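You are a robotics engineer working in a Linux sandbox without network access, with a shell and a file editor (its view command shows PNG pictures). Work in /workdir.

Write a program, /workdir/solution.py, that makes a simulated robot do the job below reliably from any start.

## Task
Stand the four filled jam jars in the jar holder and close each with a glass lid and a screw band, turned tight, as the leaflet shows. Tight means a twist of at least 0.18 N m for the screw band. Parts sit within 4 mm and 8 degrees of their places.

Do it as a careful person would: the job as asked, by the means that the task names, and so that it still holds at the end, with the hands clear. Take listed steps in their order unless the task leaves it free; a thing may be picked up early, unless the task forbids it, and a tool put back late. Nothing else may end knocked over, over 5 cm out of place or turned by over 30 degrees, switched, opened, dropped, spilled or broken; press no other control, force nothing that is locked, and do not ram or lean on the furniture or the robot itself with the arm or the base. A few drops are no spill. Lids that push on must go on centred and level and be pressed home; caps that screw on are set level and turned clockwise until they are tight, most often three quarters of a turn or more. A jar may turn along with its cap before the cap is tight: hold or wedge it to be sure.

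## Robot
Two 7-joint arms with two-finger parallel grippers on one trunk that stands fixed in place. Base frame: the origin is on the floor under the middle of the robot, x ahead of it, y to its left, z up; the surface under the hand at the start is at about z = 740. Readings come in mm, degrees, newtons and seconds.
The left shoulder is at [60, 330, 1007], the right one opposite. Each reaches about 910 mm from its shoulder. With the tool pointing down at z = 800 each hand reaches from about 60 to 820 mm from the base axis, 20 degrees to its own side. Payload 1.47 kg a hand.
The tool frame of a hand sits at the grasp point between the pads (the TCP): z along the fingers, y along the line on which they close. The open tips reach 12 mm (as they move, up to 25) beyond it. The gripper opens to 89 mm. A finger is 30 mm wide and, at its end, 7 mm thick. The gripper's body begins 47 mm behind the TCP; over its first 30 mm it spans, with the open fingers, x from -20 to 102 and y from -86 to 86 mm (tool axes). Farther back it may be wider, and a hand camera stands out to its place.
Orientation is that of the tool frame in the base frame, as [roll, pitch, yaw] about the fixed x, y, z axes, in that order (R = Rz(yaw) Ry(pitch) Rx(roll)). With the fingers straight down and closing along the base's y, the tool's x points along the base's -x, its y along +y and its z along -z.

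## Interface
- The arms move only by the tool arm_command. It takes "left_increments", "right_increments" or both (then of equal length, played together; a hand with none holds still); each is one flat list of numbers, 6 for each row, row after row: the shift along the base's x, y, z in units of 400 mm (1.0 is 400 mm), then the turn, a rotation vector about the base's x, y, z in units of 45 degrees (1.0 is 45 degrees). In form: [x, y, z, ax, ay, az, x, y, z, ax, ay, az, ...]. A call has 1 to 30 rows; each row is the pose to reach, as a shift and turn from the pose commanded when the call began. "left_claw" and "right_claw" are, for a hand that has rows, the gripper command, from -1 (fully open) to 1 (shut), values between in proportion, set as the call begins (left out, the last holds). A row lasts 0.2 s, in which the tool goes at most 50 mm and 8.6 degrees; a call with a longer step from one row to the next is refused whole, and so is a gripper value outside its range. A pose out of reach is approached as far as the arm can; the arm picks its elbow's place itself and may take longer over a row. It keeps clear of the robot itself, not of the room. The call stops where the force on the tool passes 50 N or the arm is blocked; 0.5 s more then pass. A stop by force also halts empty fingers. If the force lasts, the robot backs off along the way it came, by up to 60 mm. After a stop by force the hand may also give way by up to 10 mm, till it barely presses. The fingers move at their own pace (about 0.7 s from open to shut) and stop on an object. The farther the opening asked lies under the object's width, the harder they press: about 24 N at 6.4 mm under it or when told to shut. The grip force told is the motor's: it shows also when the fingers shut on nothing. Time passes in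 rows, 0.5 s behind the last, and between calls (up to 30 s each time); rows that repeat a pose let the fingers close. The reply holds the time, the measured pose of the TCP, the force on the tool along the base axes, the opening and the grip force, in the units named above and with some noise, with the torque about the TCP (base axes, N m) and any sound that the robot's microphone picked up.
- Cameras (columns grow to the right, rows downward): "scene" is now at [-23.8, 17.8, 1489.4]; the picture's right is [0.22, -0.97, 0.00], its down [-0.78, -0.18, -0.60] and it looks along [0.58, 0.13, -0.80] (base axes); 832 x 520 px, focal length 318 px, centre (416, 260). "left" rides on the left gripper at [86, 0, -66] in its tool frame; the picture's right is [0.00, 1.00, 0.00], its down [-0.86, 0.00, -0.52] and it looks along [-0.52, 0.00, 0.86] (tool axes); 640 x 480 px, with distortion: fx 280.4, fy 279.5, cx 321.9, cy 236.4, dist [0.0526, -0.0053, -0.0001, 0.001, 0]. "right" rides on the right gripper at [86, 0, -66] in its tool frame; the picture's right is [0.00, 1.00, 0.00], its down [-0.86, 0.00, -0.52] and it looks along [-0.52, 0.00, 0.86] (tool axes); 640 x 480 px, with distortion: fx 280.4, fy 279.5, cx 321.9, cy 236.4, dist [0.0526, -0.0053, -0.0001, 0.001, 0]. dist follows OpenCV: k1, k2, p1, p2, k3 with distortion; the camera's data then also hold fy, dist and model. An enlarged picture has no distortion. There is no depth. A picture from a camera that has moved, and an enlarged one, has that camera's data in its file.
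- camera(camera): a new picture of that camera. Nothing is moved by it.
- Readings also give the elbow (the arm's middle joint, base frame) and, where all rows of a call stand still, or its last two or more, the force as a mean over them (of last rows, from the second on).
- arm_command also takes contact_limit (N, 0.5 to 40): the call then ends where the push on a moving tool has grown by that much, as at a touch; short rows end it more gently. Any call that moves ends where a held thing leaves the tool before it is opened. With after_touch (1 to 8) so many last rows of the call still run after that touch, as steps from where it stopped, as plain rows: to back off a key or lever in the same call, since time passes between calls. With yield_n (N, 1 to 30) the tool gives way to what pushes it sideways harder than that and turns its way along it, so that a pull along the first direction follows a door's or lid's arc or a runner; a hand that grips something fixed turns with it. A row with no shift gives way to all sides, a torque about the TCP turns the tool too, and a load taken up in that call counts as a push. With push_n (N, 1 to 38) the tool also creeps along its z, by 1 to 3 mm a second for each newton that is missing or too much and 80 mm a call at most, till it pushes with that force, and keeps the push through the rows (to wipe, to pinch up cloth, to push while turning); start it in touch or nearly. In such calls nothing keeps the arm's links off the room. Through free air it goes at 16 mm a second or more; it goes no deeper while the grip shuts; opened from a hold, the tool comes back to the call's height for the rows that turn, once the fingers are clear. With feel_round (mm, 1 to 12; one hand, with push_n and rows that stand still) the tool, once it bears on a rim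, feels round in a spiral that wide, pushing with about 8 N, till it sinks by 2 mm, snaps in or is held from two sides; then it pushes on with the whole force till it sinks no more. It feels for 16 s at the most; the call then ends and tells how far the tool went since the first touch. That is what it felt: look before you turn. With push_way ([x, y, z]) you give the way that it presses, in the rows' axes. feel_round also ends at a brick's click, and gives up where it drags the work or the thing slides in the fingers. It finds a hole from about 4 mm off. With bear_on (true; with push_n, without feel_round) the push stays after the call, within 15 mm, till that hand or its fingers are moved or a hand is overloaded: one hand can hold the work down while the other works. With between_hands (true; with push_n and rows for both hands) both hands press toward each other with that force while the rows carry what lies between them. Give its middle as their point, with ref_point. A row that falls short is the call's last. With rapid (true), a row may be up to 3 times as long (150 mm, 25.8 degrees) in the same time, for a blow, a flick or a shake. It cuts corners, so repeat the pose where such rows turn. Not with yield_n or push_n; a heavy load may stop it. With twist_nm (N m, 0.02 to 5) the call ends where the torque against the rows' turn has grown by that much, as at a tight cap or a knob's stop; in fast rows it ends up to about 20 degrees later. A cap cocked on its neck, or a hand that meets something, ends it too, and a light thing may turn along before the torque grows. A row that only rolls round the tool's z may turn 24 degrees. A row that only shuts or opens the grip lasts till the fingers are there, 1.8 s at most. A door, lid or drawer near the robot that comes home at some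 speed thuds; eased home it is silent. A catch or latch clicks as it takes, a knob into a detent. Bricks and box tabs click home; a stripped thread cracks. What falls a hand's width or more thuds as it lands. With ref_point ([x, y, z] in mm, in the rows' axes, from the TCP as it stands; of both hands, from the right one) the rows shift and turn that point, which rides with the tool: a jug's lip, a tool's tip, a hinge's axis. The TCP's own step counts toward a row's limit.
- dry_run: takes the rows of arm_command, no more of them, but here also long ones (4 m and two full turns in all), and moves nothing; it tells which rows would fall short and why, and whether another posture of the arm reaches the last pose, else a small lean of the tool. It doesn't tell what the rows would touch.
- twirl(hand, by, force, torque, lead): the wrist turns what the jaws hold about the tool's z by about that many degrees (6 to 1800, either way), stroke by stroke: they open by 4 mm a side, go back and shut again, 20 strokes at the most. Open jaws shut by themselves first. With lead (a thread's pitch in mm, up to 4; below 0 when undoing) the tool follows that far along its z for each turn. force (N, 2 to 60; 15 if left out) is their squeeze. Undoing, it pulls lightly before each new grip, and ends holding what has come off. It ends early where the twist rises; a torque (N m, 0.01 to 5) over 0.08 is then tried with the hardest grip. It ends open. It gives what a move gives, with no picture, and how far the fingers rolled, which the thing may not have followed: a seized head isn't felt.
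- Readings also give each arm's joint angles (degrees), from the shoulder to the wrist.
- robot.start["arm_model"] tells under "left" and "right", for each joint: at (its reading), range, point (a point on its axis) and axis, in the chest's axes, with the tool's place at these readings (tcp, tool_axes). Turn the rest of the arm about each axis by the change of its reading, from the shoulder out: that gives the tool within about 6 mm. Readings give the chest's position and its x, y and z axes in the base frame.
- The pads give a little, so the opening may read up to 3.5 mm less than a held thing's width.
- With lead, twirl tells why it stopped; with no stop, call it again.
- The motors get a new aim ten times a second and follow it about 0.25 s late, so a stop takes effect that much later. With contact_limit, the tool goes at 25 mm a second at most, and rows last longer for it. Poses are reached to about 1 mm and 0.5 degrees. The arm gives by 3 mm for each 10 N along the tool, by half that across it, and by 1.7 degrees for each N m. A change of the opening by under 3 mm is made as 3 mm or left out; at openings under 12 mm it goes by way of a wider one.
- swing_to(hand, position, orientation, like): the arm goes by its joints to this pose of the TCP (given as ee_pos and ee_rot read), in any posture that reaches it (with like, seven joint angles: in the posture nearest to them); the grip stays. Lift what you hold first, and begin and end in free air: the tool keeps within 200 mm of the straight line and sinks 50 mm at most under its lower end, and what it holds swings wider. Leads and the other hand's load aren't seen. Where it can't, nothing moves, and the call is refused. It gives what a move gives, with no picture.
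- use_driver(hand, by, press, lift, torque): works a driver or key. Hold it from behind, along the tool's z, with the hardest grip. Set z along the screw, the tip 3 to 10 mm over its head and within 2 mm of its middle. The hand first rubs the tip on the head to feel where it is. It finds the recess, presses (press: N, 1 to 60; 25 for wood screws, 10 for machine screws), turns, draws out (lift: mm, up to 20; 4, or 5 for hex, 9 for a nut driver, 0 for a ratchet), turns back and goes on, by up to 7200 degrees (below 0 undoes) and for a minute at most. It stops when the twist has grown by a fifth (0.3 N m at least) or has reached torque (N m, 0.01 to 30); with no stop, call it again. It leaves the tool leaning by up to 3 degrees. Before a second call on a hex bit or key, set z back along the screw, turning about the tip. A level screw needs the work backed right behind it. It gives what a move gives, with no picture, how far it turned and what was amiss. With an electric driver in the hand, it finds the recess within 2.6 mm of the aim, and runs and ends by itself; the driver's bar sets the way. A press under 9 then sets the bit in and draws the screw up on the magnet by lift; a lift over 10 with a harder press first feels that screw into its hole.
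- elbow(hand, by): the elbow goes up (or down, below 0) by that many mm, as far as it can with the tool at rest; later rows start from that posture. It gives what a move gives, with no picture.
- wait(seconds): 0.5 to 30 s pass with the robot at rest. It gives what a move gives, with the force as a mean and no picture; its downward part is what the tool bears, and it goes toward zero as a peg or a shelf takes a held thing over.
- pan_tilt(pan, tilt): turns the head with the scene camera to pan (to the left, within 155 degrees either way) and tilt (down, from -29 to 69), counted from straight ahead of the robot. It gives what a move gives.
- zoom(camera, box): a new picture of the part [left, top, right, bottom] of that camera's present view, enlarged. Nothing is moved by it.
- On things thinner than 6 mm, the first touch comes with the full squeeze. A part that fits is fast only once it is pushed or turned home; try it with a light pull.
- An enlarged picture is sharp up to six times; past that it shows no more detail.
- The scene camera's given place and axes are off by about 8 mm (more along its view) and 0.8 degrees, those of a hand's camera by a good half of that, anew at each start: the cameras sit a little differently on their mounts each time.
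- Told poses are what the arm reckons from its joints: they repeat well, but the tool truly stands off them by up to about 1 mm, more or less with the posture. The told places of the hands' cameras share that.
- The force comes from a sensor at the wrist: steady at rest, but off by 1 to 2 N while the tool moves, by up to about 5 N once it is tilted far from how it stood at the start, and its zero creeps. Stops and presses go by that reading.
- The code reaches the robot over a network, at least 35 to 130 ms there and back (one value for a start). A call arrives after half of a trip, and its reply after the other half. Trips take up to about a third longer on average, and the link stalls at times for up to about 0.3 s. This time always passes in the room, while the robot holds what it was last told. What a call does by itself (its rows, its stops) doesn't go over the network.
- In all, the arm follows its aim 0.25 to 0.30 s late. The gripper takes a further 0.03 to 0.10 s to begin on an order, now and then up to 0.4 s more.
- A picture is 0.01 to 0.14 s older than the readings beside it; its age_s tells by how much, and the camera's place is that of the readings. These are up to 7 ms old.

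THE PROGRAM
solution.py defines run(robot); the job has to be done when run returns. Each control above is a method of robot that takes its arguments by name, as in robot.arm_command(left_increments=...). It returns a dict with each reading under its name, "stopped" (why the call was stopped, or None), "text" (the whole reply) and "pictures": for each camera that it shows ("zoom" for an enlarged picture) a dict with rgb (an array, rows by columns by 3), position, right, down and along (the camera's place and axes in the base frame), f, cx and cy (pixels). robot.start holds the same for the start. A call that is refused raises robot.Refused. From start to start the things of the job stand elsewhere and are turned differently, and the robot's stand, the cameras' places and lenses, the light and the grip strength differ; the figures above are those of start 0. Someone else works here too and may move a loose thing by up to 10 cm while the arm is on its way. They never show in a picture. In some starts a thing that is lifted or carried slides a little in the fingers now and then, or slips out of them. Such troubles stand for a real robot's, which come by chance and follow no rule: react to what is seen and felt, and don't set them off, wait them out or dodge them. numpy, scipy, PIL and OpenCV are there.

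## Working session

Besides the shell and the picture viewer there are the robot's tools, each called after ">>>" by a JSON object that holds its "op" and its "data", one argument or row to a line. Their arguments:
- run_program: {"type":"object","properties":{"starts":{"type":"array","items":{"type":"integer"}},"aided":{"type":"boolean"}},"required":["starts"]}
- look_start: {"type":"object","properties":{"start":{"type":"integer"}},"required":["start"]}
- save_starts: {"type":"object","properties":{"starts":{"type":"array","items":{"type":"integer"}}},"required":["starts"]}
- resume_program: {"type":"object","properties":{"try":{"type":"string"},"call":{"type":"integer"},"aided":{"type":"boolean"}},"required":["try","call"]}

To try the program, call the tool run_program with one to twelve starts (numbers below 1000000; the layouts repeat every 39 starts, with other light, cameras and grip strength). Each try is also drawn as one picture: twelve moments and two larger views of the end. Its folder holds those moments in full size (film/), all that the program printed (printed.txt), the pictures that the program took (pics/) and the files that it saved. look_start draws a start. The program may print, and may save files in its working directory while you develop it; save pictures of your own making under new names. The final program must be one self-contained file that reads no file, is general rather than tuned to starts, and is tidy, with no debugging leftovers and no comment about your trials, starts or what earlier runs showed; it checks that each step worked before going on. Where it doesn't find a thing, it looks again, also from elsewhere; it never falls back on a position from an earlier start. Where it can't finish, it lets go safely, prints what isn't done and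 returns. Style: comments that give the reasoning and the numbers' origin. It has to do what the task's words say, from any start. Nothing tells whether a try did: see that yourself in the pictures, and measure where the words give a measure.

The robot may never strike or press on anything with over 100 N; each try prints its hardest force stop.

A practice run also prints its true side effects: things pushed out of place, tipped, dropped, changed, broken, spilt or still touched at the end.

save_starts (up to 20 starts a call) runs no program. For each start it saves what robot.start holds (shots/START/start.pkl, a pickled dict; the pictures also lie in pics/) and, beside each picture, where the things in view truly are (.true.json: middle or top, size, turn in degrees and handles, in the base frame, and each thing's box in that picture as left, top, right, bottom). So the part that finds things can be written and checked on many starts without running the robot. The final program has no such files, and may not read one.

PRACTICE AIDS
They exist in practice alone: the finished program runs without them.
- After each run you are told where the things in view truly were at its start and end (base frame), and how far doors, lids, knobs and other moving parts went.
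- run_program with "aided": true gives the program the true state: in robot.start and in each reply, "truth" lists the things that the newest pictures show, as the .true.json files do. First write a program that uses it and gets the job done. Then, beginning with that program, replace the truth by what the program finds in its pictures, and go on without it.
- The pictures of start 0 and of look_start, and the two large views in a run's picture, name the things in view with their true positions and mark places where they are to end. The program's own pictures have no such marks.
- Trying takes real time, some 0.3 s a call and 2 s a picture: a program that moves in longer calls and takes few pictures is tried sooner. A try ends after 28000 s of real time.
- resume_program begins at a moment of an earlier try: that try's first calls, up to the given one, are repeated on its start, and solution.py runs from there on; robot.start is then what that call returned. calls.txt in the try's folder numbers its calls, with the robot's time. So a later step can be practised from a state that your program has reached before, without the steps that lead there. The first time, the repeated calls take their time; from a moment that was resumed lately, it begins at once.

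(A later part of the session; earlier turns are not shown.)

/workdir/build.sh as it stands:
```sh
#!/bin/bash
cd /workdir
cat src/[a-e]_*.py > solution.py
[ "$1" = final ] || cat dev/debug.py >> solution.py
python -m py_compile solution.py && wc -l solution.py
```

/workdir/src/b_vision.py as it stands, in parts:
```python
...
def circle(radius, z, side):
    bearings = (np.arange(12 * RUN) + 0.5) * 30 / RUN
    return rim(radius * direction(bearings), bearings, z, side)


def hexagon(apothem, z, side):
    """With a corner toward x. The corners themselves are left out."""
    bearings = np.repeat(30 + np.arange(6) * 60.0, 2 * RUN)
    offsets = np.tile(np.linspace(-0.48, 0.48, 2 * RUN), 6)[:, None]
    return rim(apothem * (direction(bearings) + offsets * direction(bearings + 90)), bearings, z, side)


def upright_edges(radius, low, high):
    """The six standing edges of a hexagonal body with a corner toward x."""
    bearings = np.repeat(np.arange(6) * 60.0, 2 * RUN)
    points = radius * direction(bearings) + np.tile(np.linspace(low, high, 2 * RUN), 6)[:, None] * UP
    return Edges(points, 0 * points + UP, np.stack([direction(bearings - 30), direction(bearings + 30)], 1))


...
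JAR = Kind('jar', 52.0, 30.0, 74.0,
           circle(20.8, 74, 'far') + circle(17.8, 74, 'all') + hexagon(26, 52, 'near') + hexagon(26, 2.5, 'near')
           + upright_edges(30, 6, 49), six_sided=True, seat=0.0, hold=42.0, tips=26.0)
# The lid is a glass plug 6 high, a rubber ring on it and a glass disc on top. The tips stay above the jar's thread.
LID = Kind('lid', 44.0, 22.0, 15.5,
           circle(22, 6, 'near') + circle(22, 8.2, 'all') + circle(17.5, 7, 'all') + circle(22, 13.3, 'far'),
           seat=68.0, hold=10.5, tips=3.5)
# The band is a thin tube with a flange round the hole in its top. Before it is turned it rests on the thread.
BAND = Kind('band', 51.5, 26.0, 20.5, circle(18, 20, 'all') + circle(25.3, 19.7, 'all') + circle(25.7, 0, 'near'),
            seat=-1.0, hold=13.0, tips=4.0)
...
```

```bash
cd /workdir && cat src/e_job.py
```

```text
# ---------------------------------------------------------------------------------------------
# The job
# ---------------------------------------------------------------------------------------------

TRAVEL = TABLE + 160  # TCP height at which a held jar passes 15 mm and more over a closed one
SLACK = 12.0  # the fingers open this much wider than a part
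ASIDE = 55.0  # held back by this much, a part doesn't hide the place where it is to go
TILTS = (0, 15, 30, 40, 50)  # leaning the fingers outward adds up to 150 mm of reach
FOUND = 0.35  # least share of its edges by which a part counts as seen
TWIST = 0.3  # N m; well over the 0.18 asked for


class Job:
    def __init__(self, robot):
        self.robot = robot
        self.arms = (Arm(robot, 'left', 1), Arm(robot, 'right', -1))
        self.head = Camera(robot, 'scene')
        self.table = None
        self.tight = []

    # --- Moving about ---

    def stow(self, arm):
        if not arm.parked:
            if arm.place[2] < TRAVEL - 5:
                arm.move(arm.pose.at_height(TRAVEL))
            if abs(arm.pose.tilt) > 5:  # stretched out and leaning: draw in before the joints swing
                arm.move(Pose(arm.shoulder + 450 * direction(arm.heading(arm.place)), arm.heading(arm.place)))
            arm.park()

    def travel(self, arm, goal):
        """Up, across and down, with the other arm out of the way; a small correction goes straight."""
        for other in self.arms:
            if other is not arm:
                self.stow(other)
        if apart(arm.place, goal.place) > 15 or abs(wrap(arm.pose.yaw - goal.yaw)) > 15:
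            for z in (TRAVEL, TRAVEL + 50, TRAVEL + 100):
                start, end = (pose.at_height(max(z, pose.place[2])) for pose in (arm.pose, goal))
                if all(self.table.off_fixtures(pose.place + hand_outline(89) @ pose.axes.T).min() > 10
                       for pose in arm.line(start, end, 20)):
                    break
            for pose in (start, end):
                if np.linalg.norm(pose.place - arm.place) > 5 or abs(wrap(arm.pose.yaw - pose.yaw)) > 5:
                    arm.move(pose)
            if end.place[2] - goal.place[2] < 1:
                return
        arm.move(goal)

    def best_pose(self, arm, load, part, spared, most_roll=150):
        """The cost and the pose of the best way to hold a part that stands as `part` does."""
        heading = arm.heading(part.place)
        yaws = part.yaw + np.arange(0, 360, 60) if load.kind.six_sided else heading + np.arange(-135, 136, 15)
        outline = hand_outline(load.kind.width + SLACK)
        best = (math.inf, None)
        for yaw in yaws:
            pose = load.pose_over(part.place, yaw)
            high = pose.at_height(TRAVEL)
            poses = (pose, high, high.shifted(-ASIDE * direction(yaw))) if part.place[2] > TABLE + 5 else (pose, high)
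            if all(map(arm.reaches, poses)) and abs(arm.roll(pose)) < (most_roll if abs(load.tilt) < 20 else 65):
                room = self.table.clearance(pose.place + outline @ pose.axes.T, spared)
                # Room counts most; then a wrist that needn't lean, turn far or be stretched to the end.
                cost = (300 / np.clip(room, 0.1, 25) + abs(load.tilt) + abs(arm.roll(pose) - arm.roll(arm.pose)) / 50
                        + max(max(map(arm.stretch, poses)) - 632, 0))
                if room > 2 and cost < best[0]:
                    best = (cost, pose)
        return best

    # --- Looking ---

    def overview(self, pan=0):
        """Four enlarged head pictures that cover all the table within reach."""
        for arm in self.arms:
            self.stow(arm)
        self.robot.pan_tilt(pan=pan, tilt=52)
        wide = self.head.view()
        return [self.head.close_up(wide, np.array([x, y, TABLE]), 212) for x in (430, 760) for y in (-260, 290)]

    def prepare(self):
        """Finds the holder, calibrates the three cameras on it and maps the table."""
        for pan in (0, 25, -25):
            views = self.overview(pan)
            seen = spot_holder(views, WORKSPACE)
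            close = seen and self.head.close_up(self.head.view(), seen[0], 120)
            sighting = seen and sight_holder(close, *seen)
            if sighting is not None:
                break
        else:
            raise Trouble('the jar holder is not to be seen')
        self.table = Table(views, *seen)
        centre, yaw = seen
        for arm in reversed(self.arms):
            centre, yaw = self.calibrate(arm, centre)
        # The holder is known by now; the head camera is off by about 8 mm, more along its view, and 0.8 degrees.
        *_, self.head.mount = fit_mount([close], [sighting], centre, yaw, (0.1, 0.1, 0.1, 8, 8, 14, 0.8, 0.8, 0.8))
        views = [View(view.picture, self.head.mount) for view in views]
        self.table = Table(views, centre, yaw)
        for kind in reversed(KINDS):
            self.collect(kind, views, WORKSPACE)

    def calibrate(self, arm, centre):
        """Finds the hand camera's mount and the holder's pose from three views, with the wrist rolled between them."""
        heading = arm.heading(centre)
        station = centre - max(apart(centre, arm.shoulder) - 630, 0) * direction(heading)
        views, sightings = [], []
        for roll, sideways in ((-100, 50), (0, -50), (100, 50), (50, 0), (-50, 0)):
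            bearing = heading + roll * arm.side
            self.travel(arm, Pose(station + sideways * direction(bearing + 90), bearing).at_height(TRAVEL))
            wide = arm.camera.view()
            seen = spot_holder([wide], Grid(centre - 180, centre + 180, 2.5))
            close = seen and arm.camera.close_up(wide, seen[0] + BOARD_TOP * UP, 105)
            sighting = seen and sight_holder(close, *seen)
            if sighting is not None:
                views.append(close)
                sightings.append(sighting)
            if len(views) == 3:  # the mount is off by about 5 mm and 0.5 degrees
                centre, yaw, arm.camera.mount = fit_mount(views, sightings, *seen, (20, 20, 5, 5, 5, 5, 0.5, 0.5, 0.5))
                return centre, yaw
        raise Trouble(f'the {arm.name} hand camera does not show the jar holder')

    def collect(self, kind, views, grid):
        """Puts on the map what the views show of this kind, up to the number still missing."""
        needed = sum(len(stack) <= 1 + KINDS.index(kind) for stack in self.table.stacks)
        for place, _ in spot(kind, views, grid):
            if len(self.table.lying(kind)) < needed and self.table.off_fixtures(place) > 0:
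                view = min(views, key=lambda view: np.abs(view.project(place) / [view.width, view.height] - 0.5).max())
                # A jar's red patch stretches along the line of sight, so it may stand well off its middle.
                search = (30, 30, 0, 0, 0, 30) if kind is JAR else (6, 6, 0, 0, 0, 0)
                place, axes, share = locate(view, kind.edges, place, np.eye(3), search, (5, 5, 0, 0, 0, 10 * kind.six_sided))
                if share > 0.8 * FOUND and self.table.has_room_for(place):
                    self.table.loose.append(Part(kind, np.r_[place[:2], TABLE], bearing_of(axes)))

    def scan(self, arm, kind, place):
        """Looks for parts with a hand camera, from high above this place or as near to it as the arm gets."""
        heading = arm.heading(place)
        station = arm.shoulder + np.clip(apart(place, arm.shoulder), 300, 620) * direction(heading)
        self.travel(arm, Pose(station, heading).at_height(TRAVEL + 70))
        self.collect(kind, [arm.camera.view()], Grid(place - 200, place + 200, 2.5))

    def find(self, kind):
        """Makes sure of a loose part of this kind on the map, looking from more and more places."""
        looks = [lambda: self.collect(kind, self.overview(), WORKSPACE)]
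        for arm in self.arms:  # the filled holder hides some of the table from the head
            for x, y in ((700, 100), (700, 350), (400, 350), (400, 100)):
                looks.append(functools.partial(self.scan, arm, kind, np.array([x, y * arm.side, TABLE])))
        for look in looks:
            if not self.table.lying(kind):
                look()
        return bool(self.table.lying(kind))

    def measure(self, arm, part, search=7.0, sunk=0.0):
        """Sets a part's place from a close picture. Returns its lean, or None if it isn't there.

        Its lowest `sunk` mm are hidden in what it stands in.
        """
        kind = part.kind
        view = arm.camera.close_up(arm.camera.view(), part.place + kind.height / 2 * UP, kind.radius + kind.height / 4 + 16)
        edges = kind.edges.above(sunk) if sunk else kind.edges
        place, axes, share = locate(view, edges, part.place, turn('z', part.yaw),
                                    (search, search, 0, 0, 0, 12 * kind.six_sided), (5, 5, 2, 2, 2, 5 * kind.six_sided))
        if share < FOUND:
            return None
        part.place, part.yaw = place, bearing_of(axes)
        return math.degrees(math.acos(min(axes[2, 2], 1.0)))

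    def measure_load(self, arm):
        """Sees how the part sits in the hand. It can slide along the pads and swivel between them."""
        load, kind = arm.load, arm.load.kind
        if abs(arm.gap - kind.width) > 3.5:
            raise Trouble(f'the {kind.name} is no longer held')
        place, axes = arm.place + arm.axes @ load.offset, arm.axes @ Pose(0 * UP, 0, load.tilt).axes.T
        view = arm.camera.close_up(arm.camera.view(), place + axes[:, 2] * kind.height / 2, kind.radius + kind.height / 4 + 16)
        for search in ((3, 0, 3, 0, 4, 0), (12, 0, 12, 0, 24, 0)):
            seen_at, seen_axes, share = locate(view, kind.edges, place, axes, search, (4, 1, 4, 0, 4, 0))
            if share > FOUND:
                up = arm.axes.T @ seen_axes[:, 2]
                arm.load = Load(kind, arm.axes.T @ (seen_at - arm.place), math.degrees(math.atan2(up[0], -up[2])))
                return
        raise Trouble(f'the {kind.name} is not seen in the hand')

    # --- Handling ---

    def reach_round(self, arm, part, load, pose):
        """Brings the open fingers down round a part. False if it wasn't where the map had it.

        Someone may move a part while the arm is on its way, so the last look is from just above it.
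        """
        kind = part.kind
        lift = (kind.height - kind.tips + 10) * UP
        if abs(arm.gap - kind.width - SLACK) > 3:
            arm.grip(kind.width + SLACK)
        self.travel(arm, pose.shifted(lift))
        before = replace(part)
        if self.measure(arm, part) is None:
            if part in self.table.loose:
                self.table.loose.remove(part)
                self.scan(arm, kind, part.place)
            return False
        part.place[2] = before.place[2]
        turned = wrap(part.yaw - before.yaw, 60) if kind.six_sided else 0.0
        if apart(before.place, part.place) > 6 or abs(turned) > 8:
            return False
        pose = load.pose_over(part.place, pose.yaw + turned)
        arm.move(pose.shifted(lift - 5 * UP))
        if arm.feel(pose, 4, step=4):
            arm.move(pose.shifted(lift))
            raise Trouble(f'the fingers met something beside a {kind.name}')
        return True

    def pick(self, arm, part, load, pose):
        if not self.reach_round(arm, part, load, pose):
            return False
        arm.grip(0)
        if abs(arm.gap - part.kind.width) > 3:  # the pads' give and a band's flutes stay within this
            arm.grip(part.kind.width + SLACK)
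            raise Trouble(f'the fingers did not close on the {part.kind.name}')
        self.table.loose.remove(part)
        offset = arm.axes.T @ (part.place - arm.place)
        arm.load = replace(load, offset=offset * [1, 0, 1])  # closing centres it between the pads
        arm.move(arm.pose.at_height(TRAVEL), step=25)
        self.measure_load(arm)
        return True

    def set_down(self, arm, goal, yaw, depth):
        """Lowers the held part onto `goal`, whose last `depth` mm are a close fit, and lets go there."""
        kind = arm.load.kind
        for _ in range(4):
            self.travel(arm, arm.load.pose_over(goal + (depth + 15) * UP, yaw))
            self.measure_load(arm)
            arm.move(arm.load.pose_over(goal + (depth + 4) * UP, yaw), step=10)
            seated = arm.load.pose_over(goal, yaw)
            for force in (5, 10, 15):  # sliding down a chamfer takes a few newtons
                stopped = arm.feel(seated.shifted(-4 * UP), force)
                short = arm.place[2] - seated.place[2]
                if short < 2 or short > depth - 0.5 or not stopped:
                    break
            if abs(arm.gap - kind.width) > 3.5:
                raise Trouble(f'the {kind.name} is no longer held')
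            if short < 2:
                arm.grip(kind.width + SLACK)
                arm.load = None
                arm.move(arm.pose.shifted((kind.height - kind.tips + 15) * UP), step=15)
                return
        raise Trouble(f'the {kind.name} does not go home')

    def set_aside(self, arm, takers):
        """Stands the held part on a free spot of the table that these arms reach with upright fingers."""
        kind = arm.load.kind
        spots = [np.array([x, y, TABLE]) for x in range(340, 700, 30) for y in range(-300, 301, 30)]
        spots = [place for place in spots
                 if all(taker.stretch(Pose(place, 0).at_height(TRAVEL)) < 620 for taker in takers)]
        for place in sorted(spots, key=lambda place: apart(place, arm.place) / 20 - min(self.table.clearance(place), 90)):
            part = Part(kind, place, arm.heading(place))
            _, pose = self.best_pose(arm, arm.load, part, ())
            if pose and self.table.clearance(place) > kind.radius + 10:
                self.set_down(arm, place, pose.yaw, 0)
                self.table.loose.append(Part(kind, place, pose.yaw))
                return
        raise Trouble(f'there is no free spot for the {kind.name}')

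    def goal_on(self, stack, kind):
        return Part(kind, stack[-1].place + kind.seat * UP, stack[-1].yaw)

    def put_on(self, arm, stack, pose):
        """Sets the held part on a stack, and looks whether it sits there."""
        kind, under = arm.load.kind, stack[-1]
        self.travel(arm, pose.at_height(TRAVEL).shifted(-ASIDE * direction(pose.yaw)))
        before = replace(under)
        if self.measure(arm, under, 4, SOCKET_WALL + 2 if under.kind is JAR else 0) is None:
            raise Trouble(f'the {under.kind.name} is not seen in its place')
        under.place[2] = before.place[2]
        yaw = pose.yaw + (wrap(under.yaw - before.yaw, 60) if kind.six_sided else 0)
        goal = self.goal_on(stack, kind)
        self.set_down(arm, goal.place, yaw, under.kind.height - kind.seat)
        part = replace(goal)
        lean = self.measure(arm, part, 4, SOCKET_WALL + 2 if kind is JAR else 0)
        if lean is None or lean > 5 or np.linalg.norm(part.place - goal.place) > 4:
            raise Trouble(f'the {kind.name} does not sit on its {under.kind.name}')
        part.place[2] = goal.place[2]
        stack.append(part)

    def tighten(self, stack):
        """Turns a band down. The socket's flats keep the jar from turning along."""
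        band, load = stack[-1], ideal_load(BAND, 0)
        # The strokes go about 90 degrees either way, so the wrist begins near the middle of its range.
        cost, pose, arm = min(((cost + 10 * arm.parked, pose, arm) for arm in self.arms
                               for cost, pose in [self.best_pose(arm, load, band, stack, 50)]), key=lambda way: way[0])
        if pose is None or not self.reach_round(arm, band, load, pose):
            raise Trouble('a band cannot be taken hold of to turn it')
        for _ in range(3):
            stopped = arm.call('twirl', hand=arm.name, by=720, force=15, torque=TWIST, lead=3.5)
            if stopped:
                break
        arm.move(arm.pose.shifted(32 * UP), step=15)
        rest = stack[-2].place[2] + BAND.seat
        band.place[2] = rest - 4.5
        if self.measure(arm, band, 4) is None or band.place[2] > rest - 2.5 or 'torque asked' not in str(stopped):
            raise Trouble('a band did not turn down tight')
        self.tight.append(stack)

    def advance(self, kind):
        """Brings one part onto a stack, or at least to where an arm that reaches the stack can take it."""
        def placing(arm, load, stack):
            return self.best_pose(arm, load, self.goal_on(stack, kind), stack)

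        def takers(stack):
            return [arm for arm in self.arms if placing(arm, ideal_load(kind, 0), stack)[1]]

        # The stacks that only one arm reaches come first, while there is still a choice of parts.
        stack = min(self.table.waiting_for(kind), key=lambda stack: (len(takers(stack)), -stack[0].place[0]))
        ways = []
        for arm, tilt in itertools.product(self.arms, TILTS):
            load = ideal_load(kind, tilt)
            onward = min(placing(arm, load, stack)[0], 100) + 8 * arm.parked
            for part in self.table.lying(kind):
                cost, pose = self.best_pose(arm, load, part, [part])
                ways.append((cost + onward, arm, part, load, pose))
        _, arm, part, load, pose = min(ways, key=lambda way: way[0])
        if pose is None:
            raise Trouble(f'no hand gets at the remaining {kind.name}s')
        if self.pick(arm, part, load, pose):
            cost, pose = placing(arm, arm.load, stack)
            if cost < 120:
                self.put_on(arm, stack, pose)
            else:
                self.set_aside(arm, takers(stack))

    def recover(self):
        """After a trouble: nothing in the hands, and the hands above everything."""
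        for arm in self.arms:
            if arm.load and abs(arm.gap - arm.load.kind.width) < 3.5:
                self.set_aside(arm, [arm])
            arm.load = None
            if arm.place[2] < TRAVEL - 5:
                arm.move(arm.pose.at_height(TRAVEL), step=20)

    def repeat(self, step, pending):
        """Does a step until nothing is pending, getting over the odd trouble."""
        troubles = 0
        for _ in range(30):
            if not pending() or troubles > 5:
                return
            try:
                step()
            except Trouble as trouble:
                print(f'Trying again: {trouble}.')
                troubles += 1
                self.recover()

    def work(self):
        self.prepare()
        for kind in KINDS:  # the leaflet's order
            self.repeat(lambda: self.advance(kind), lambda: self.table.waiting_for(kind) and self.find(kind))

        def slack():
            return [stack for stack in self.table.stacks if stack[-1].kind is BAND and stack not in self.tight]

        self.repeat(lambda: self.tighten(slack()[0]), slack)


def run(robot):
    job = Job(robot)
    try:
        job.work()
    except Trouble as trouble:
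        print(f'Giving up: {trouble}.')
    for arm in job.arms:
        job.stow(arm)
    print(f'{len(job.tight)} of 4 jars are closed tight.')
```

```bash
cd /workdir && cat dev/debug.py dev/lib.py dev/show.py dev/t5.py dev/t6.py; ls runs
```

```text
# ===== development wrapper (not part of the final program) =====
import pickle as _pk, time as _tm, traceback as _tb, sys as _sys
np.set_printoptions(precision=1, suppress=True, linewidth=220)
_LOG = open('log.txt', 'w'); _FITS = []; _ST = {'truth': None, 'calls': 0, 'last': {}}
def _log(*a): print('[%d]' % _ST['calls'], *a, file=_LOG, flush=True)
class _Robot:
    def __init__(s, r): s.r = r; s.start = r.start; s.Refused = r.Refused
    def __getattr__(s, name):
        def f(**kw):
            r = getattr(s.r, name)(**kw); _ST['calls'] += 1
            if 'truth' in r: _ST['truth'] = r['truth']
            extra = {k: v for k, v in r.items() if not k.startswith(('left_', 'right_', 'chest', 'head', 'text', 'truth', 'pictures', 'stopped', 'taken')) and k != 't' and 'times;' not in k and 'joints allow' not in k}
            if name in ('arm_command', 'twirl', 'swing_to'):
                h = kw.get('hand') or ('left' if 'left_increments' in kw else 'right')
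                _ST['last'] = r
                _log('   ', name[:5], h[0], np.array(r[h + '_ee_pos']), np.array(r[h + '_ee_rot']), 'F', r[h + '_ft_force'], 'gap', r[h + '_finger_gap'], 'q', np.array(r[h + '_joint angles']).astype(int), 'el', np.array(r[h + '_elbow']).astype(int), 't', r['t'],
                     ('lim %s' % kw['contact_limit']) if 'contact_limit' in kw else '', (r['stopped'] or '')[:110], extra or '')
            elif extra: _log('   ', name, extra)
            return r
        return f
_locate = locate
_NAMES = {'filled jam jar': 'jar', 'glass jar lid': 'lid', 'screw band': 'band'}
def locate(view, edges, origin, axes, search, spread):
    t = _tm.process_time()
    p, A, sh = _locate(view, edges, origin, axes, search, spread)
    fr = _sys._getframe(1); K = fr.f_locals.get('kind') or replace(SOCKET, name='holder'); kind = K.name; who = fr.f_code.co_name + '<' + fr.f_back.f_code.co_name
    tr = [x for x in (_ST['truth'] or []) if _NAMES.get(x['name']) == kind]
    tr = min(tr, key=lambda x: apart(x['centre'], p)) if tr else None
    mid = p + A[:, 2] * K.height / 2
    _log('FIT#%d' % len(_FITS), who, kind, 'share %.2f' % sh, 'at', p, 'moved', axes.T @ (p - origin), Rotation.from_matrix(axes.T @ A).as_euler('xyz', degrees=True), '%.1fs' % (_tm.process_time() - t),
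         ('err', np.round(mid - tr['centre'], 1).tolist(), 'tilt', tr['tilt']) if tr else '')
    pic = dict(view.picture); pic['rgb'] = cv2.imencode('.png', pic['rgb'])[1]
    _FITS.append(dict(who=who, kind=kind, pic=pic, mount=view.mount, origin=origin, axes=axes, search=search, spread=spread, p=p, A=A, share=sh, truth=tr, zmin=edges.points[:, 2].min()))
    return p, A, sh
_fit = fit_mount
def fit_mount(views, sightings, centre, yaw, spread):
    c, y, m = _fit(views, sightings, centre, yaw, spread)
    P = HOLDER_EDGES.points[::2 * RUN] @ turn('z', y).T + c
    _log('CAL', np.round(c, 2).tolist(), round(y, 2), np.round(m, 2).tolist(), 'rms', [round(float(np.sqrt((((View(v.picture, m).project(P) - s) / v.scale(P)[:, None]) ** 2).mean())), 2) for v, s in zip(views, sightings)])
    return c, y, m
def _wrap(name):
    f = getattr(Job, name)
    def g(self, *a, **k):
        _log(name.upper(), *[(x.name if isinstance(x, (Arm, Kind)) else (x.kind.name, np.round(x.place).tolist(), round(x.yaw)) if isinstance(x, Part) else ('pose', round(x.yaw), round(x.tilt, 1)) if isinstance(x, Pose) else np.round(x[0].place).tolist() if isinstance(x, list) and x and isinstance(x[0], Part) else np.round(x, 1).tolist() if isinstance(x, np.ndarray) else '') for x in a])
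        try: return f(self, *a, **k)
        except Trouble as e: _log('TROUBLE in', name, e); raise
    setattr(Job, name, g)
for _n in ('pick', 'put_on', 'set_aside', 'set_down', 'tighten', 'scan', 'overview', 'recover'): _wrap(_n)
_run = run
def run(robot):
    try: _run(_Robot(robot))
    except BaseException: _log(_tb.format_exc()); raise
    finally: _pk.dump(_FITS, open('fits.pkl', 'wb'))
import pickle, glob, json, time, sys
exec(open('src/a_head.py').read()+open('src/b_vision.py').read())
np.set_printoptions(precision=2,suppress=True,linewidth=200)
def load(f): return {n:(p,s) for n,p,s in pickle.load(open(f,'rb'))}
def overlay(view,edges,label='',k=1):
    im=cv2.resize(view.picture['rgb'][:,:,::-1],None,fx=k,fy=k,interpolation=cv2.INTER_CUBIC).copy()
    vis=(edges.faces*unit(view.origin-edges.points)[:,None]).sum(-1).max(-1)>.03
    for q in view.project(edges.points[vis]): cv2.circle(im,tuple(int(round(v*16)) for v in (q+.5)*k-.5),18,(0,255,0),-1,cv2.LINE_AA,4)
    cv2.putText(im,label,(4,18),0,.6,(0,255,255),2); return im
def frompics(run,i):
    f=glob.glob(run+'/pics/%03d_*.json'%i)[0]; j=json.load(open(f)); return j,f
def sheet(ims,cols,w,out='out/g.png'):
    ims=[cv2.resize(i,(w,w*3//4),interpolation=cv2.INTER_AREA) for i in ims]
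    while len(ims)%cols: ims.append(0*ims[0])
    cv2.imwrite(out,np.vstack([np.hstack(ims[i:i+cols]) for i in range(0,len(ims),cols)]))
def tool(s,h): return np.array(s[h+'_ee_pos']),Rotation.from_euler('xyz',s[h+'_ee_rot'],degrees=True).as_matrix()
exec(open('dev/lib.py').read())
F=pickle.load(open(sys.argv[1]+'/fits.pkl','rb'))
K={k.name:k for k in (SOCKET,)+KINDS}
K['holder']=replace(SOCKET,edges=HOLDER_EDGES)
def getview(f):
    p=dict(f['pic']); p['rgb']=cv2.imdecode(p['rgb'],1); return View(p,f['mount'])
ims=[]
for i in map(int,sys.argv[4:]):
    f=F[i]; e=K[f['kind']].edges; e=(e.above(20) if f['zmin']>10 and f['kind']=='jar' else e).placed(f['p'],f['A']); v=getview(f)
    im=overlay(v,e,'',k=1)
    if f['who'].startswith('collect'):
        k=5; im=overlay(v,e,'',k=k); c=((v.project(f['p']+K[f['kind']].height/2*UP))*k).astype(int)+400
        im=cv2.copyMakeBorder(im,400,400,400,400,0)[c[1]-240:c[1]+240,c[0]-320:c[0]+320].copy()
    cv2.putText(im,'%d %s %.2f'%(i,f['who'],f['share']),(4,18),0,.6,(0,255,255),2); ims.append(im)
sheet(ims,int(sys.argv[2]),int(sys.argv[3]))
exec(open('dev/lib.py').read())
def pic(n):
    j=json.load(open('runs/012_start0/pics/%s.json'%n)); j['rgb']=cv2.imread('runs/012_start0/pics/%s.png'%n)[:,:,::-1]; return j
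M={}
for h,ids in (('right',(12,15,19)),('left',(24,27,31))):
    V=[];S=[]
    for i in ids:
        c=np.array([569,85,740.]); t=time.time()
        seen=spot_holder([View(pic('%03d_%s'%(i,h)))],Grid(c-180,c+180,2.5)); v=View(pic('%03d_zoom'%(i+1)))
        print(seen,locate(v,HOLDER_EDGES,seen[0],turn('z',seen[1]),(7,7,0,0,0,2),(8,8,12,2,2,2))[::2],time.time()-t)
        V.append(v); S.append(sight_holder(v,*seen))
    r=fit_mount(V,S,*seen,(20,20,5,5,5,5,.5,.5,.5)); print(r); M[h]=r[2]
L=load('runs/010_start0/log.pkl')
ims=[]
C=np.array([569.3,84.6]); S=[C+[46,-46],C+[-46,-46],C+[46,46],C+[-46,46]]
def go(n,kind,o,axes,search,spread):
    v=View(L[n][0],M[h]); t=time.time()
    p,A,sh=locate(v,kind.edges,np.array(o,float),axes,search,np.array(spread,float))
    print(n,p-o,Rotation.from_matrix(axes.T@A).as_euler('xyz',degrees=True),round(sh,2),round(time.time()-t,2))
    ims.append(overlay(v,kind.edges.placed(p,A),n+' %.2f'%sh))
for k,h,z,seat in ((JAR,'left',52,754),(LID,'left',28,822),(BAND,'right',27,816.5)):
    i={JAR.name:1,LID.name:3,BAND.name:1}[k.name]
    n=k.name+'hover%dz'%i; p,R=tool(L[n][1],h); A=turn('z',L[n][1][h+'_ee_rot'][2])
    go(n,k,[p[0],p[1],740],A,[8,8,0,0,0,12*(k is JAR)],[5,5,3,0,0,10*(k is JAR)])
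    for w in ('held','over'):
        n=k.name+w+'%dz'%i; p,R=tool(L[n][1],h); A=turn('z',L[n][1][h+'_ee_rot'][2])
        go(n,k,p-z*UP,A,[6,0,6,0,8,0],[5,1,5,0,5,0])
    n=k.name+'set%dz'%i; p,R=tool(L[n][1],h)
    go(n,k,[*S[i],seat],turn('z',30),[5,5,0,0,0,4*(k is JAR)],[5,5,3,3,3,3*(k is JAR)])
sheet(ims,4,480)
exec(open('dev/lib.py').read())
M={'right':np.array([2.41,-2.23,-4.9,.09,-.16,-.16]),'left':np.array([-7.47,-.58,-1.68,-.33,.19,-.27])}
L=load('runs/010_start0/log.pkl')
C=np.array([569.8,85]); S=[C+[46,-46],C+[-46,-46],C+[46,46],C+[-46,46]]
D={}
for k,h,z,seat,ids in ((JAR,'left',52,754,range(4)),(LID,'left',28,822,(1,3)),(BAND,'right',26.5,816.5,(0,1,3))):
    D[k.name]=[]
    for i in ids:
        for w in ('hover','held','set'):
            n=k.name+w+'%dz'%i
            if n not in L: continue
            p,R=tool(L[n][1],h); A=turn('z',L[n][1][h+'_ee_rot'][2]); v=View(L[n][0],M[h])
            o={'hover':np.array([p[0],p[1],740]),'held':p-z*UP,'set':np.array([*S[i],seat])}[w]
            if w=='held': A=R@turn('x',180)
            p,A,sh=locate(v,k.edges,o,A,[4,4,0,0,0,4*(k is JAR)],[5,5,0,0,0,5*(k is JAR)])
            print(n,p-o,round(sh,2)); D[k.name].append((v,p,A,w))
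ims=[]
for k,rr,zz in ((JAR,(13,26),(50,78)),(LID,(13,26),(-3,25)),(BAND,(15,28),(-3,25))):
    r=np.arange(*rr,.1); z=np.arange(*zz,.1); im=np.zeros((len(z),len(r),3))
    for v,p,A,w in D[k.name]:
        c=Contrast(v,None,p,.2,.3)
        for j,rad in enumerate(r):
            for ch,side in ((2,'near'),(1,'far')):
                c.edges=circle(rad,0,side); im[:,j,ch]+=c(p+z[:,None]*A[:,2],np.repeat(A[None],len(z),0))
    im/=im.max((0,1))+1e-9
    im=cv2.resize((im[::-1]**1.5*255).astype(np.uint8),None,fx=4,fy=4,interpolation=cv2.INTER_LINEAR)
    for g in range(*rr): x=int((g-rr[0])*40+2); im[::6,x]=255; cv2.putText(im,str(g),(x+2,12),0,.4,(255,255,255))
    for g in range(*zz): y=int(im.shape[0]-(g-zz[0])*40-2); im[y,::6]=255; cv2.putText(im,str(g),(2,y-2),0,.4,(255,255,255))
    ims.append(im)
cv2.imwrite('out/g.png',np.hstack(ims))
002_start0
003_start0
004_start0
005_start0
006_start12
007_start1
008_start1
009_start10
009_start11
009_start15
009_start2
009_start3
009_start7
009_start8
009_start9
010_start0
011_start0
012_start0
```

```bash
cd /workdir && python - <<'E'
import re
s=open('src/b_vision.py').read()
s=s.replace("""circle(20.8, 74, 'far') + circle(17.8, 74, 'all') + hexagon(26, 52, 'near') + hexagon(26, 2.5, 'near')
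           + upright_edges(30, 6, 49)""","""circle(21.5, 74.3, 'far') + circle(18.3, 74.3, 'near') + circle(18.3, 60.3, 'far') + circle(21.5, 59.3, 'near')
           + hexagon(26, 52, 'near') + hexagon(26, 2.5, 'near') + upright_edges(30, 6, 49)""")
s=s.replace("circle(22, 6, 'near') + circle(22, 8.2, 'all') + circle(17.5, 7, 'all') + circle(22, 13.3, 'far')","circle(22, 6.1, 'near') + circle(22.1, 8.4, 'all') + circle(17, 8.2, 'all') + circle(21.7, 13.2, 'far')")
s=s.replace("circle(18, 20, 'all') + circle(25.3, 19.7, 'all') + circle(25.7, 0, 'near')","circle(18, 20.1, 'all') + circle(24.9, 20.1, 'all') + circle(25.7, -1, 'near')")
open('src/b_vision.py','w').write(s)
E
python dev/t5.py; ./build.sh
```

```text
(array([571.5,  80. , 740. ]), 0.0) (array([571.96,  80.75, 737.45]), 0.7663524517812869) 0.47266554832458496
(array([564. ,  82.5, 740. ]), 0.0) (array([564.74,  83.71, 736.69]), 0.7714808593147143) 0.4991312026977539
(array([569.,  90., 740.]), 0.0) (array([568.82,  90.31, 737.28]), 0.8410438702090238) 0.49620676040649414
(array([569.52,  85.29, 740.  ]), np.float64(0.08984355546270331), array([ 2.41, -2.23, -4.9 ,  0.09, -0.16, -0.16]))
(array([564.,  90., 740.]), 0.0) (array([565.05,  89.14, 738.22]), 0.8489084832817917) 0.5036492347717285
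(array([566.5,  80. , 740. ]), 0.0) (array([567.63,  78.48, 738.46]), 0.8136597751442505) 0.5390634536743164
(array([576.5,  82.5, 740. ]), 0.0) (array([576.96,  82.47, 738.32]), 0.8279098846001836) 0.618840217590332
(array([570.43,  84.75, 740.  ]), np.float64(-0.16667460687940985), array([-7.47, -0.58, -1.68, -0.33,  0.19, -0.27]))
jarhover1z [-1.32 -0.08  0.04] [0.   0.   0.37] 0.78 0.32
jarheld1z [ 0.24 -0.36 -3.26] [ 0.   -0.11  0.  ] 0.79 0.16
jarover1z [-0.55 -2.35 -7.31] [-0.   -5.69  0.  ] 0.56 0.19
jarset1z [ 0.81 -0.18  0.62] [-0.03  0.12 -0.44] 0.89 0.18
lidhover3z [ 0.02 -1.3   0.42] [0. 0. 0.] 0.79 0.08
lidheld3z [ 1.12  0.49 -0.69] [-0.    0.74 -0.  ] 0.75 0.13
lidover3z [ 0.12 -0.42 -0.32] [0.   0.49 0.  ] 0.74 0.11
lidset3z [ 0.18 -0.45  0.9 ] [-0.52  0.47 -0.  ] 0.76 0.17
bandhover1z [-0.41 -1.65  0.23] [0. 0. 0.] 0.9 0.12
bandheld1z [-0.87 -0.34  0.91] [-0.   -0.31  0.  ] 0.91 0.1
bandover1z [-0.57 -0.32  0.77] [ 0.   -0.33 -0.  ] 0.91 0.09
bandset1z [ 1.63 -0.26  1.72] [-1.56 -0.34  0.  ] 0.83 0.1
1073 solution.py
```

View /workdir/out/g.png

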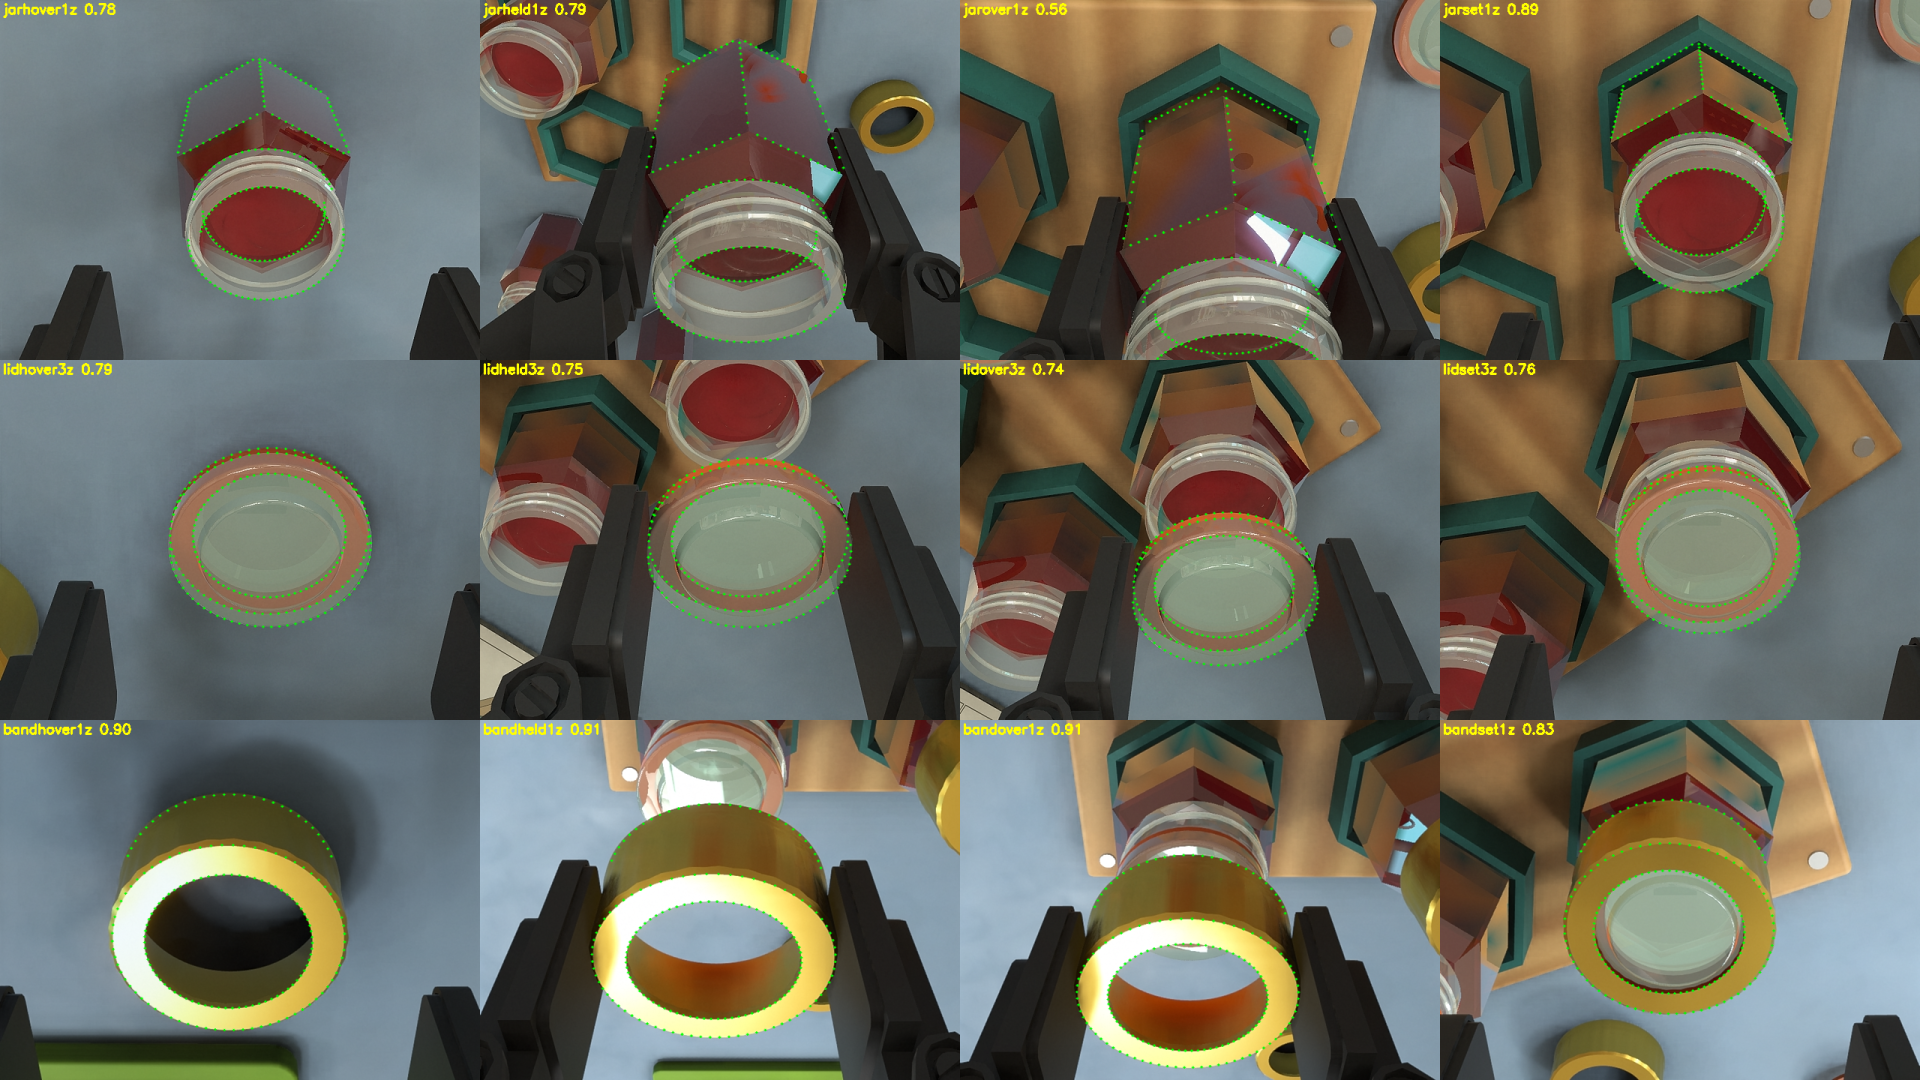

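>>> {"op": "run_program", "data": {
  "starts": [0],
  "aided": true
}}

```text
start 0: the program ran to its end; ended at 571 s after 376 calls; force stops 0; side effects: none; picture: runs/013_start0/film.png
truly, at the start (base frame, mm): filled jam jar middle [395.0, 267.0, 777.0], turned -42.0 degrees; glass jar lid middle [501.0, -114.0, 748.0], turned -170.0 degrees; filled jam jar middle [494.0, 257.0, 777.0], turned -145.0 degrees; glass jar lid middle [327.0, 113.0, 748.0], turned 173.0 degrees; filled jam jar middle [675.0, 262.0, 777.0], turned 166.0 degrees; glass jar lid middle [440.0, -3.0, 748.0], turned -156.0 degrees; filled jam jar middle [584.0, 418.0, 777.0], turned 105.0 degrees; glass jar lid middle [699.0, 67.0, 748.0], turned -67.0 degrees; screw band middle [406.0, 119.0, 750.0], turned 128.0 degrees; screw band middle [586.0, -144.0, 750.0], turned -36.0 degrees; screw band middle [706.0, -205.0, 750.0], turned 105.0 degrees; screw band middle [697.0, -79.0, 750.0], turned 139.0 degrees; sound rhubarb stick middle [537.0, -292.0, 757.0], turned 3.0 degrees; blemished rhubarb stick middle [537.0, -346.0, 757.0], turned -2.0 degrees; sound rhubarb stick middle [663.0, -292.0, 757.0], turned 0.0 degrees; sound rhubarb stick middle [537.0, -400.0, 757.0], turned 4.0 degrees
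truly, at the end (base frame, mm): filled jam jar middle [525.0, 131.0, 791.0], turned -149.0 degrees; glass jar lid middle [616.0, 39.0, 830.0], turned -137.0 degrees; filled jam jar middle [524.0, 39.0, 791.0], turned -150.0 degrees; glass jar lid middle [615.0, 131.0, 830.0], turned -168.0 degrees; filled jam jar middle [617.0, 39.0, 791.0], turned 150.0 degrees; glass jar lid middle [525.0, 39.0, 830.0], turned -117.0 degrees; filled jam jar middle [616.0, 131.0, 791.0], turned 89.0 degrees; glass jar lid middle [525.0, 130.0, 830.0], turned -97.0 degrees; screw band middle [616.0, 131.0, 827.0], turned 27.0 degrees; screw band middle [617.0, 39.0, 827.0], turned 178.0 degrees; screw band middle [525.0, 131.0, 827.0], turned 53.0 degrees; screw band middle [524.0, 39.0, 827.0], turned 25.0 degrees; sound rhubarb stick middle [537.0, -400.0, 757.0], turned 4.0 degrees; blemished rhubarb stick middle [537.0, -346.0, 757.0], turned -2.0 degrees; sound rhubarb stick middle [537.0, -454.0, 757.0], turned -3.0 degrees; sound rhubarb stick middle [537.0, -292.0, 757.0], turned 3.0 degrees
4 of 4 jars are closed tight.
```

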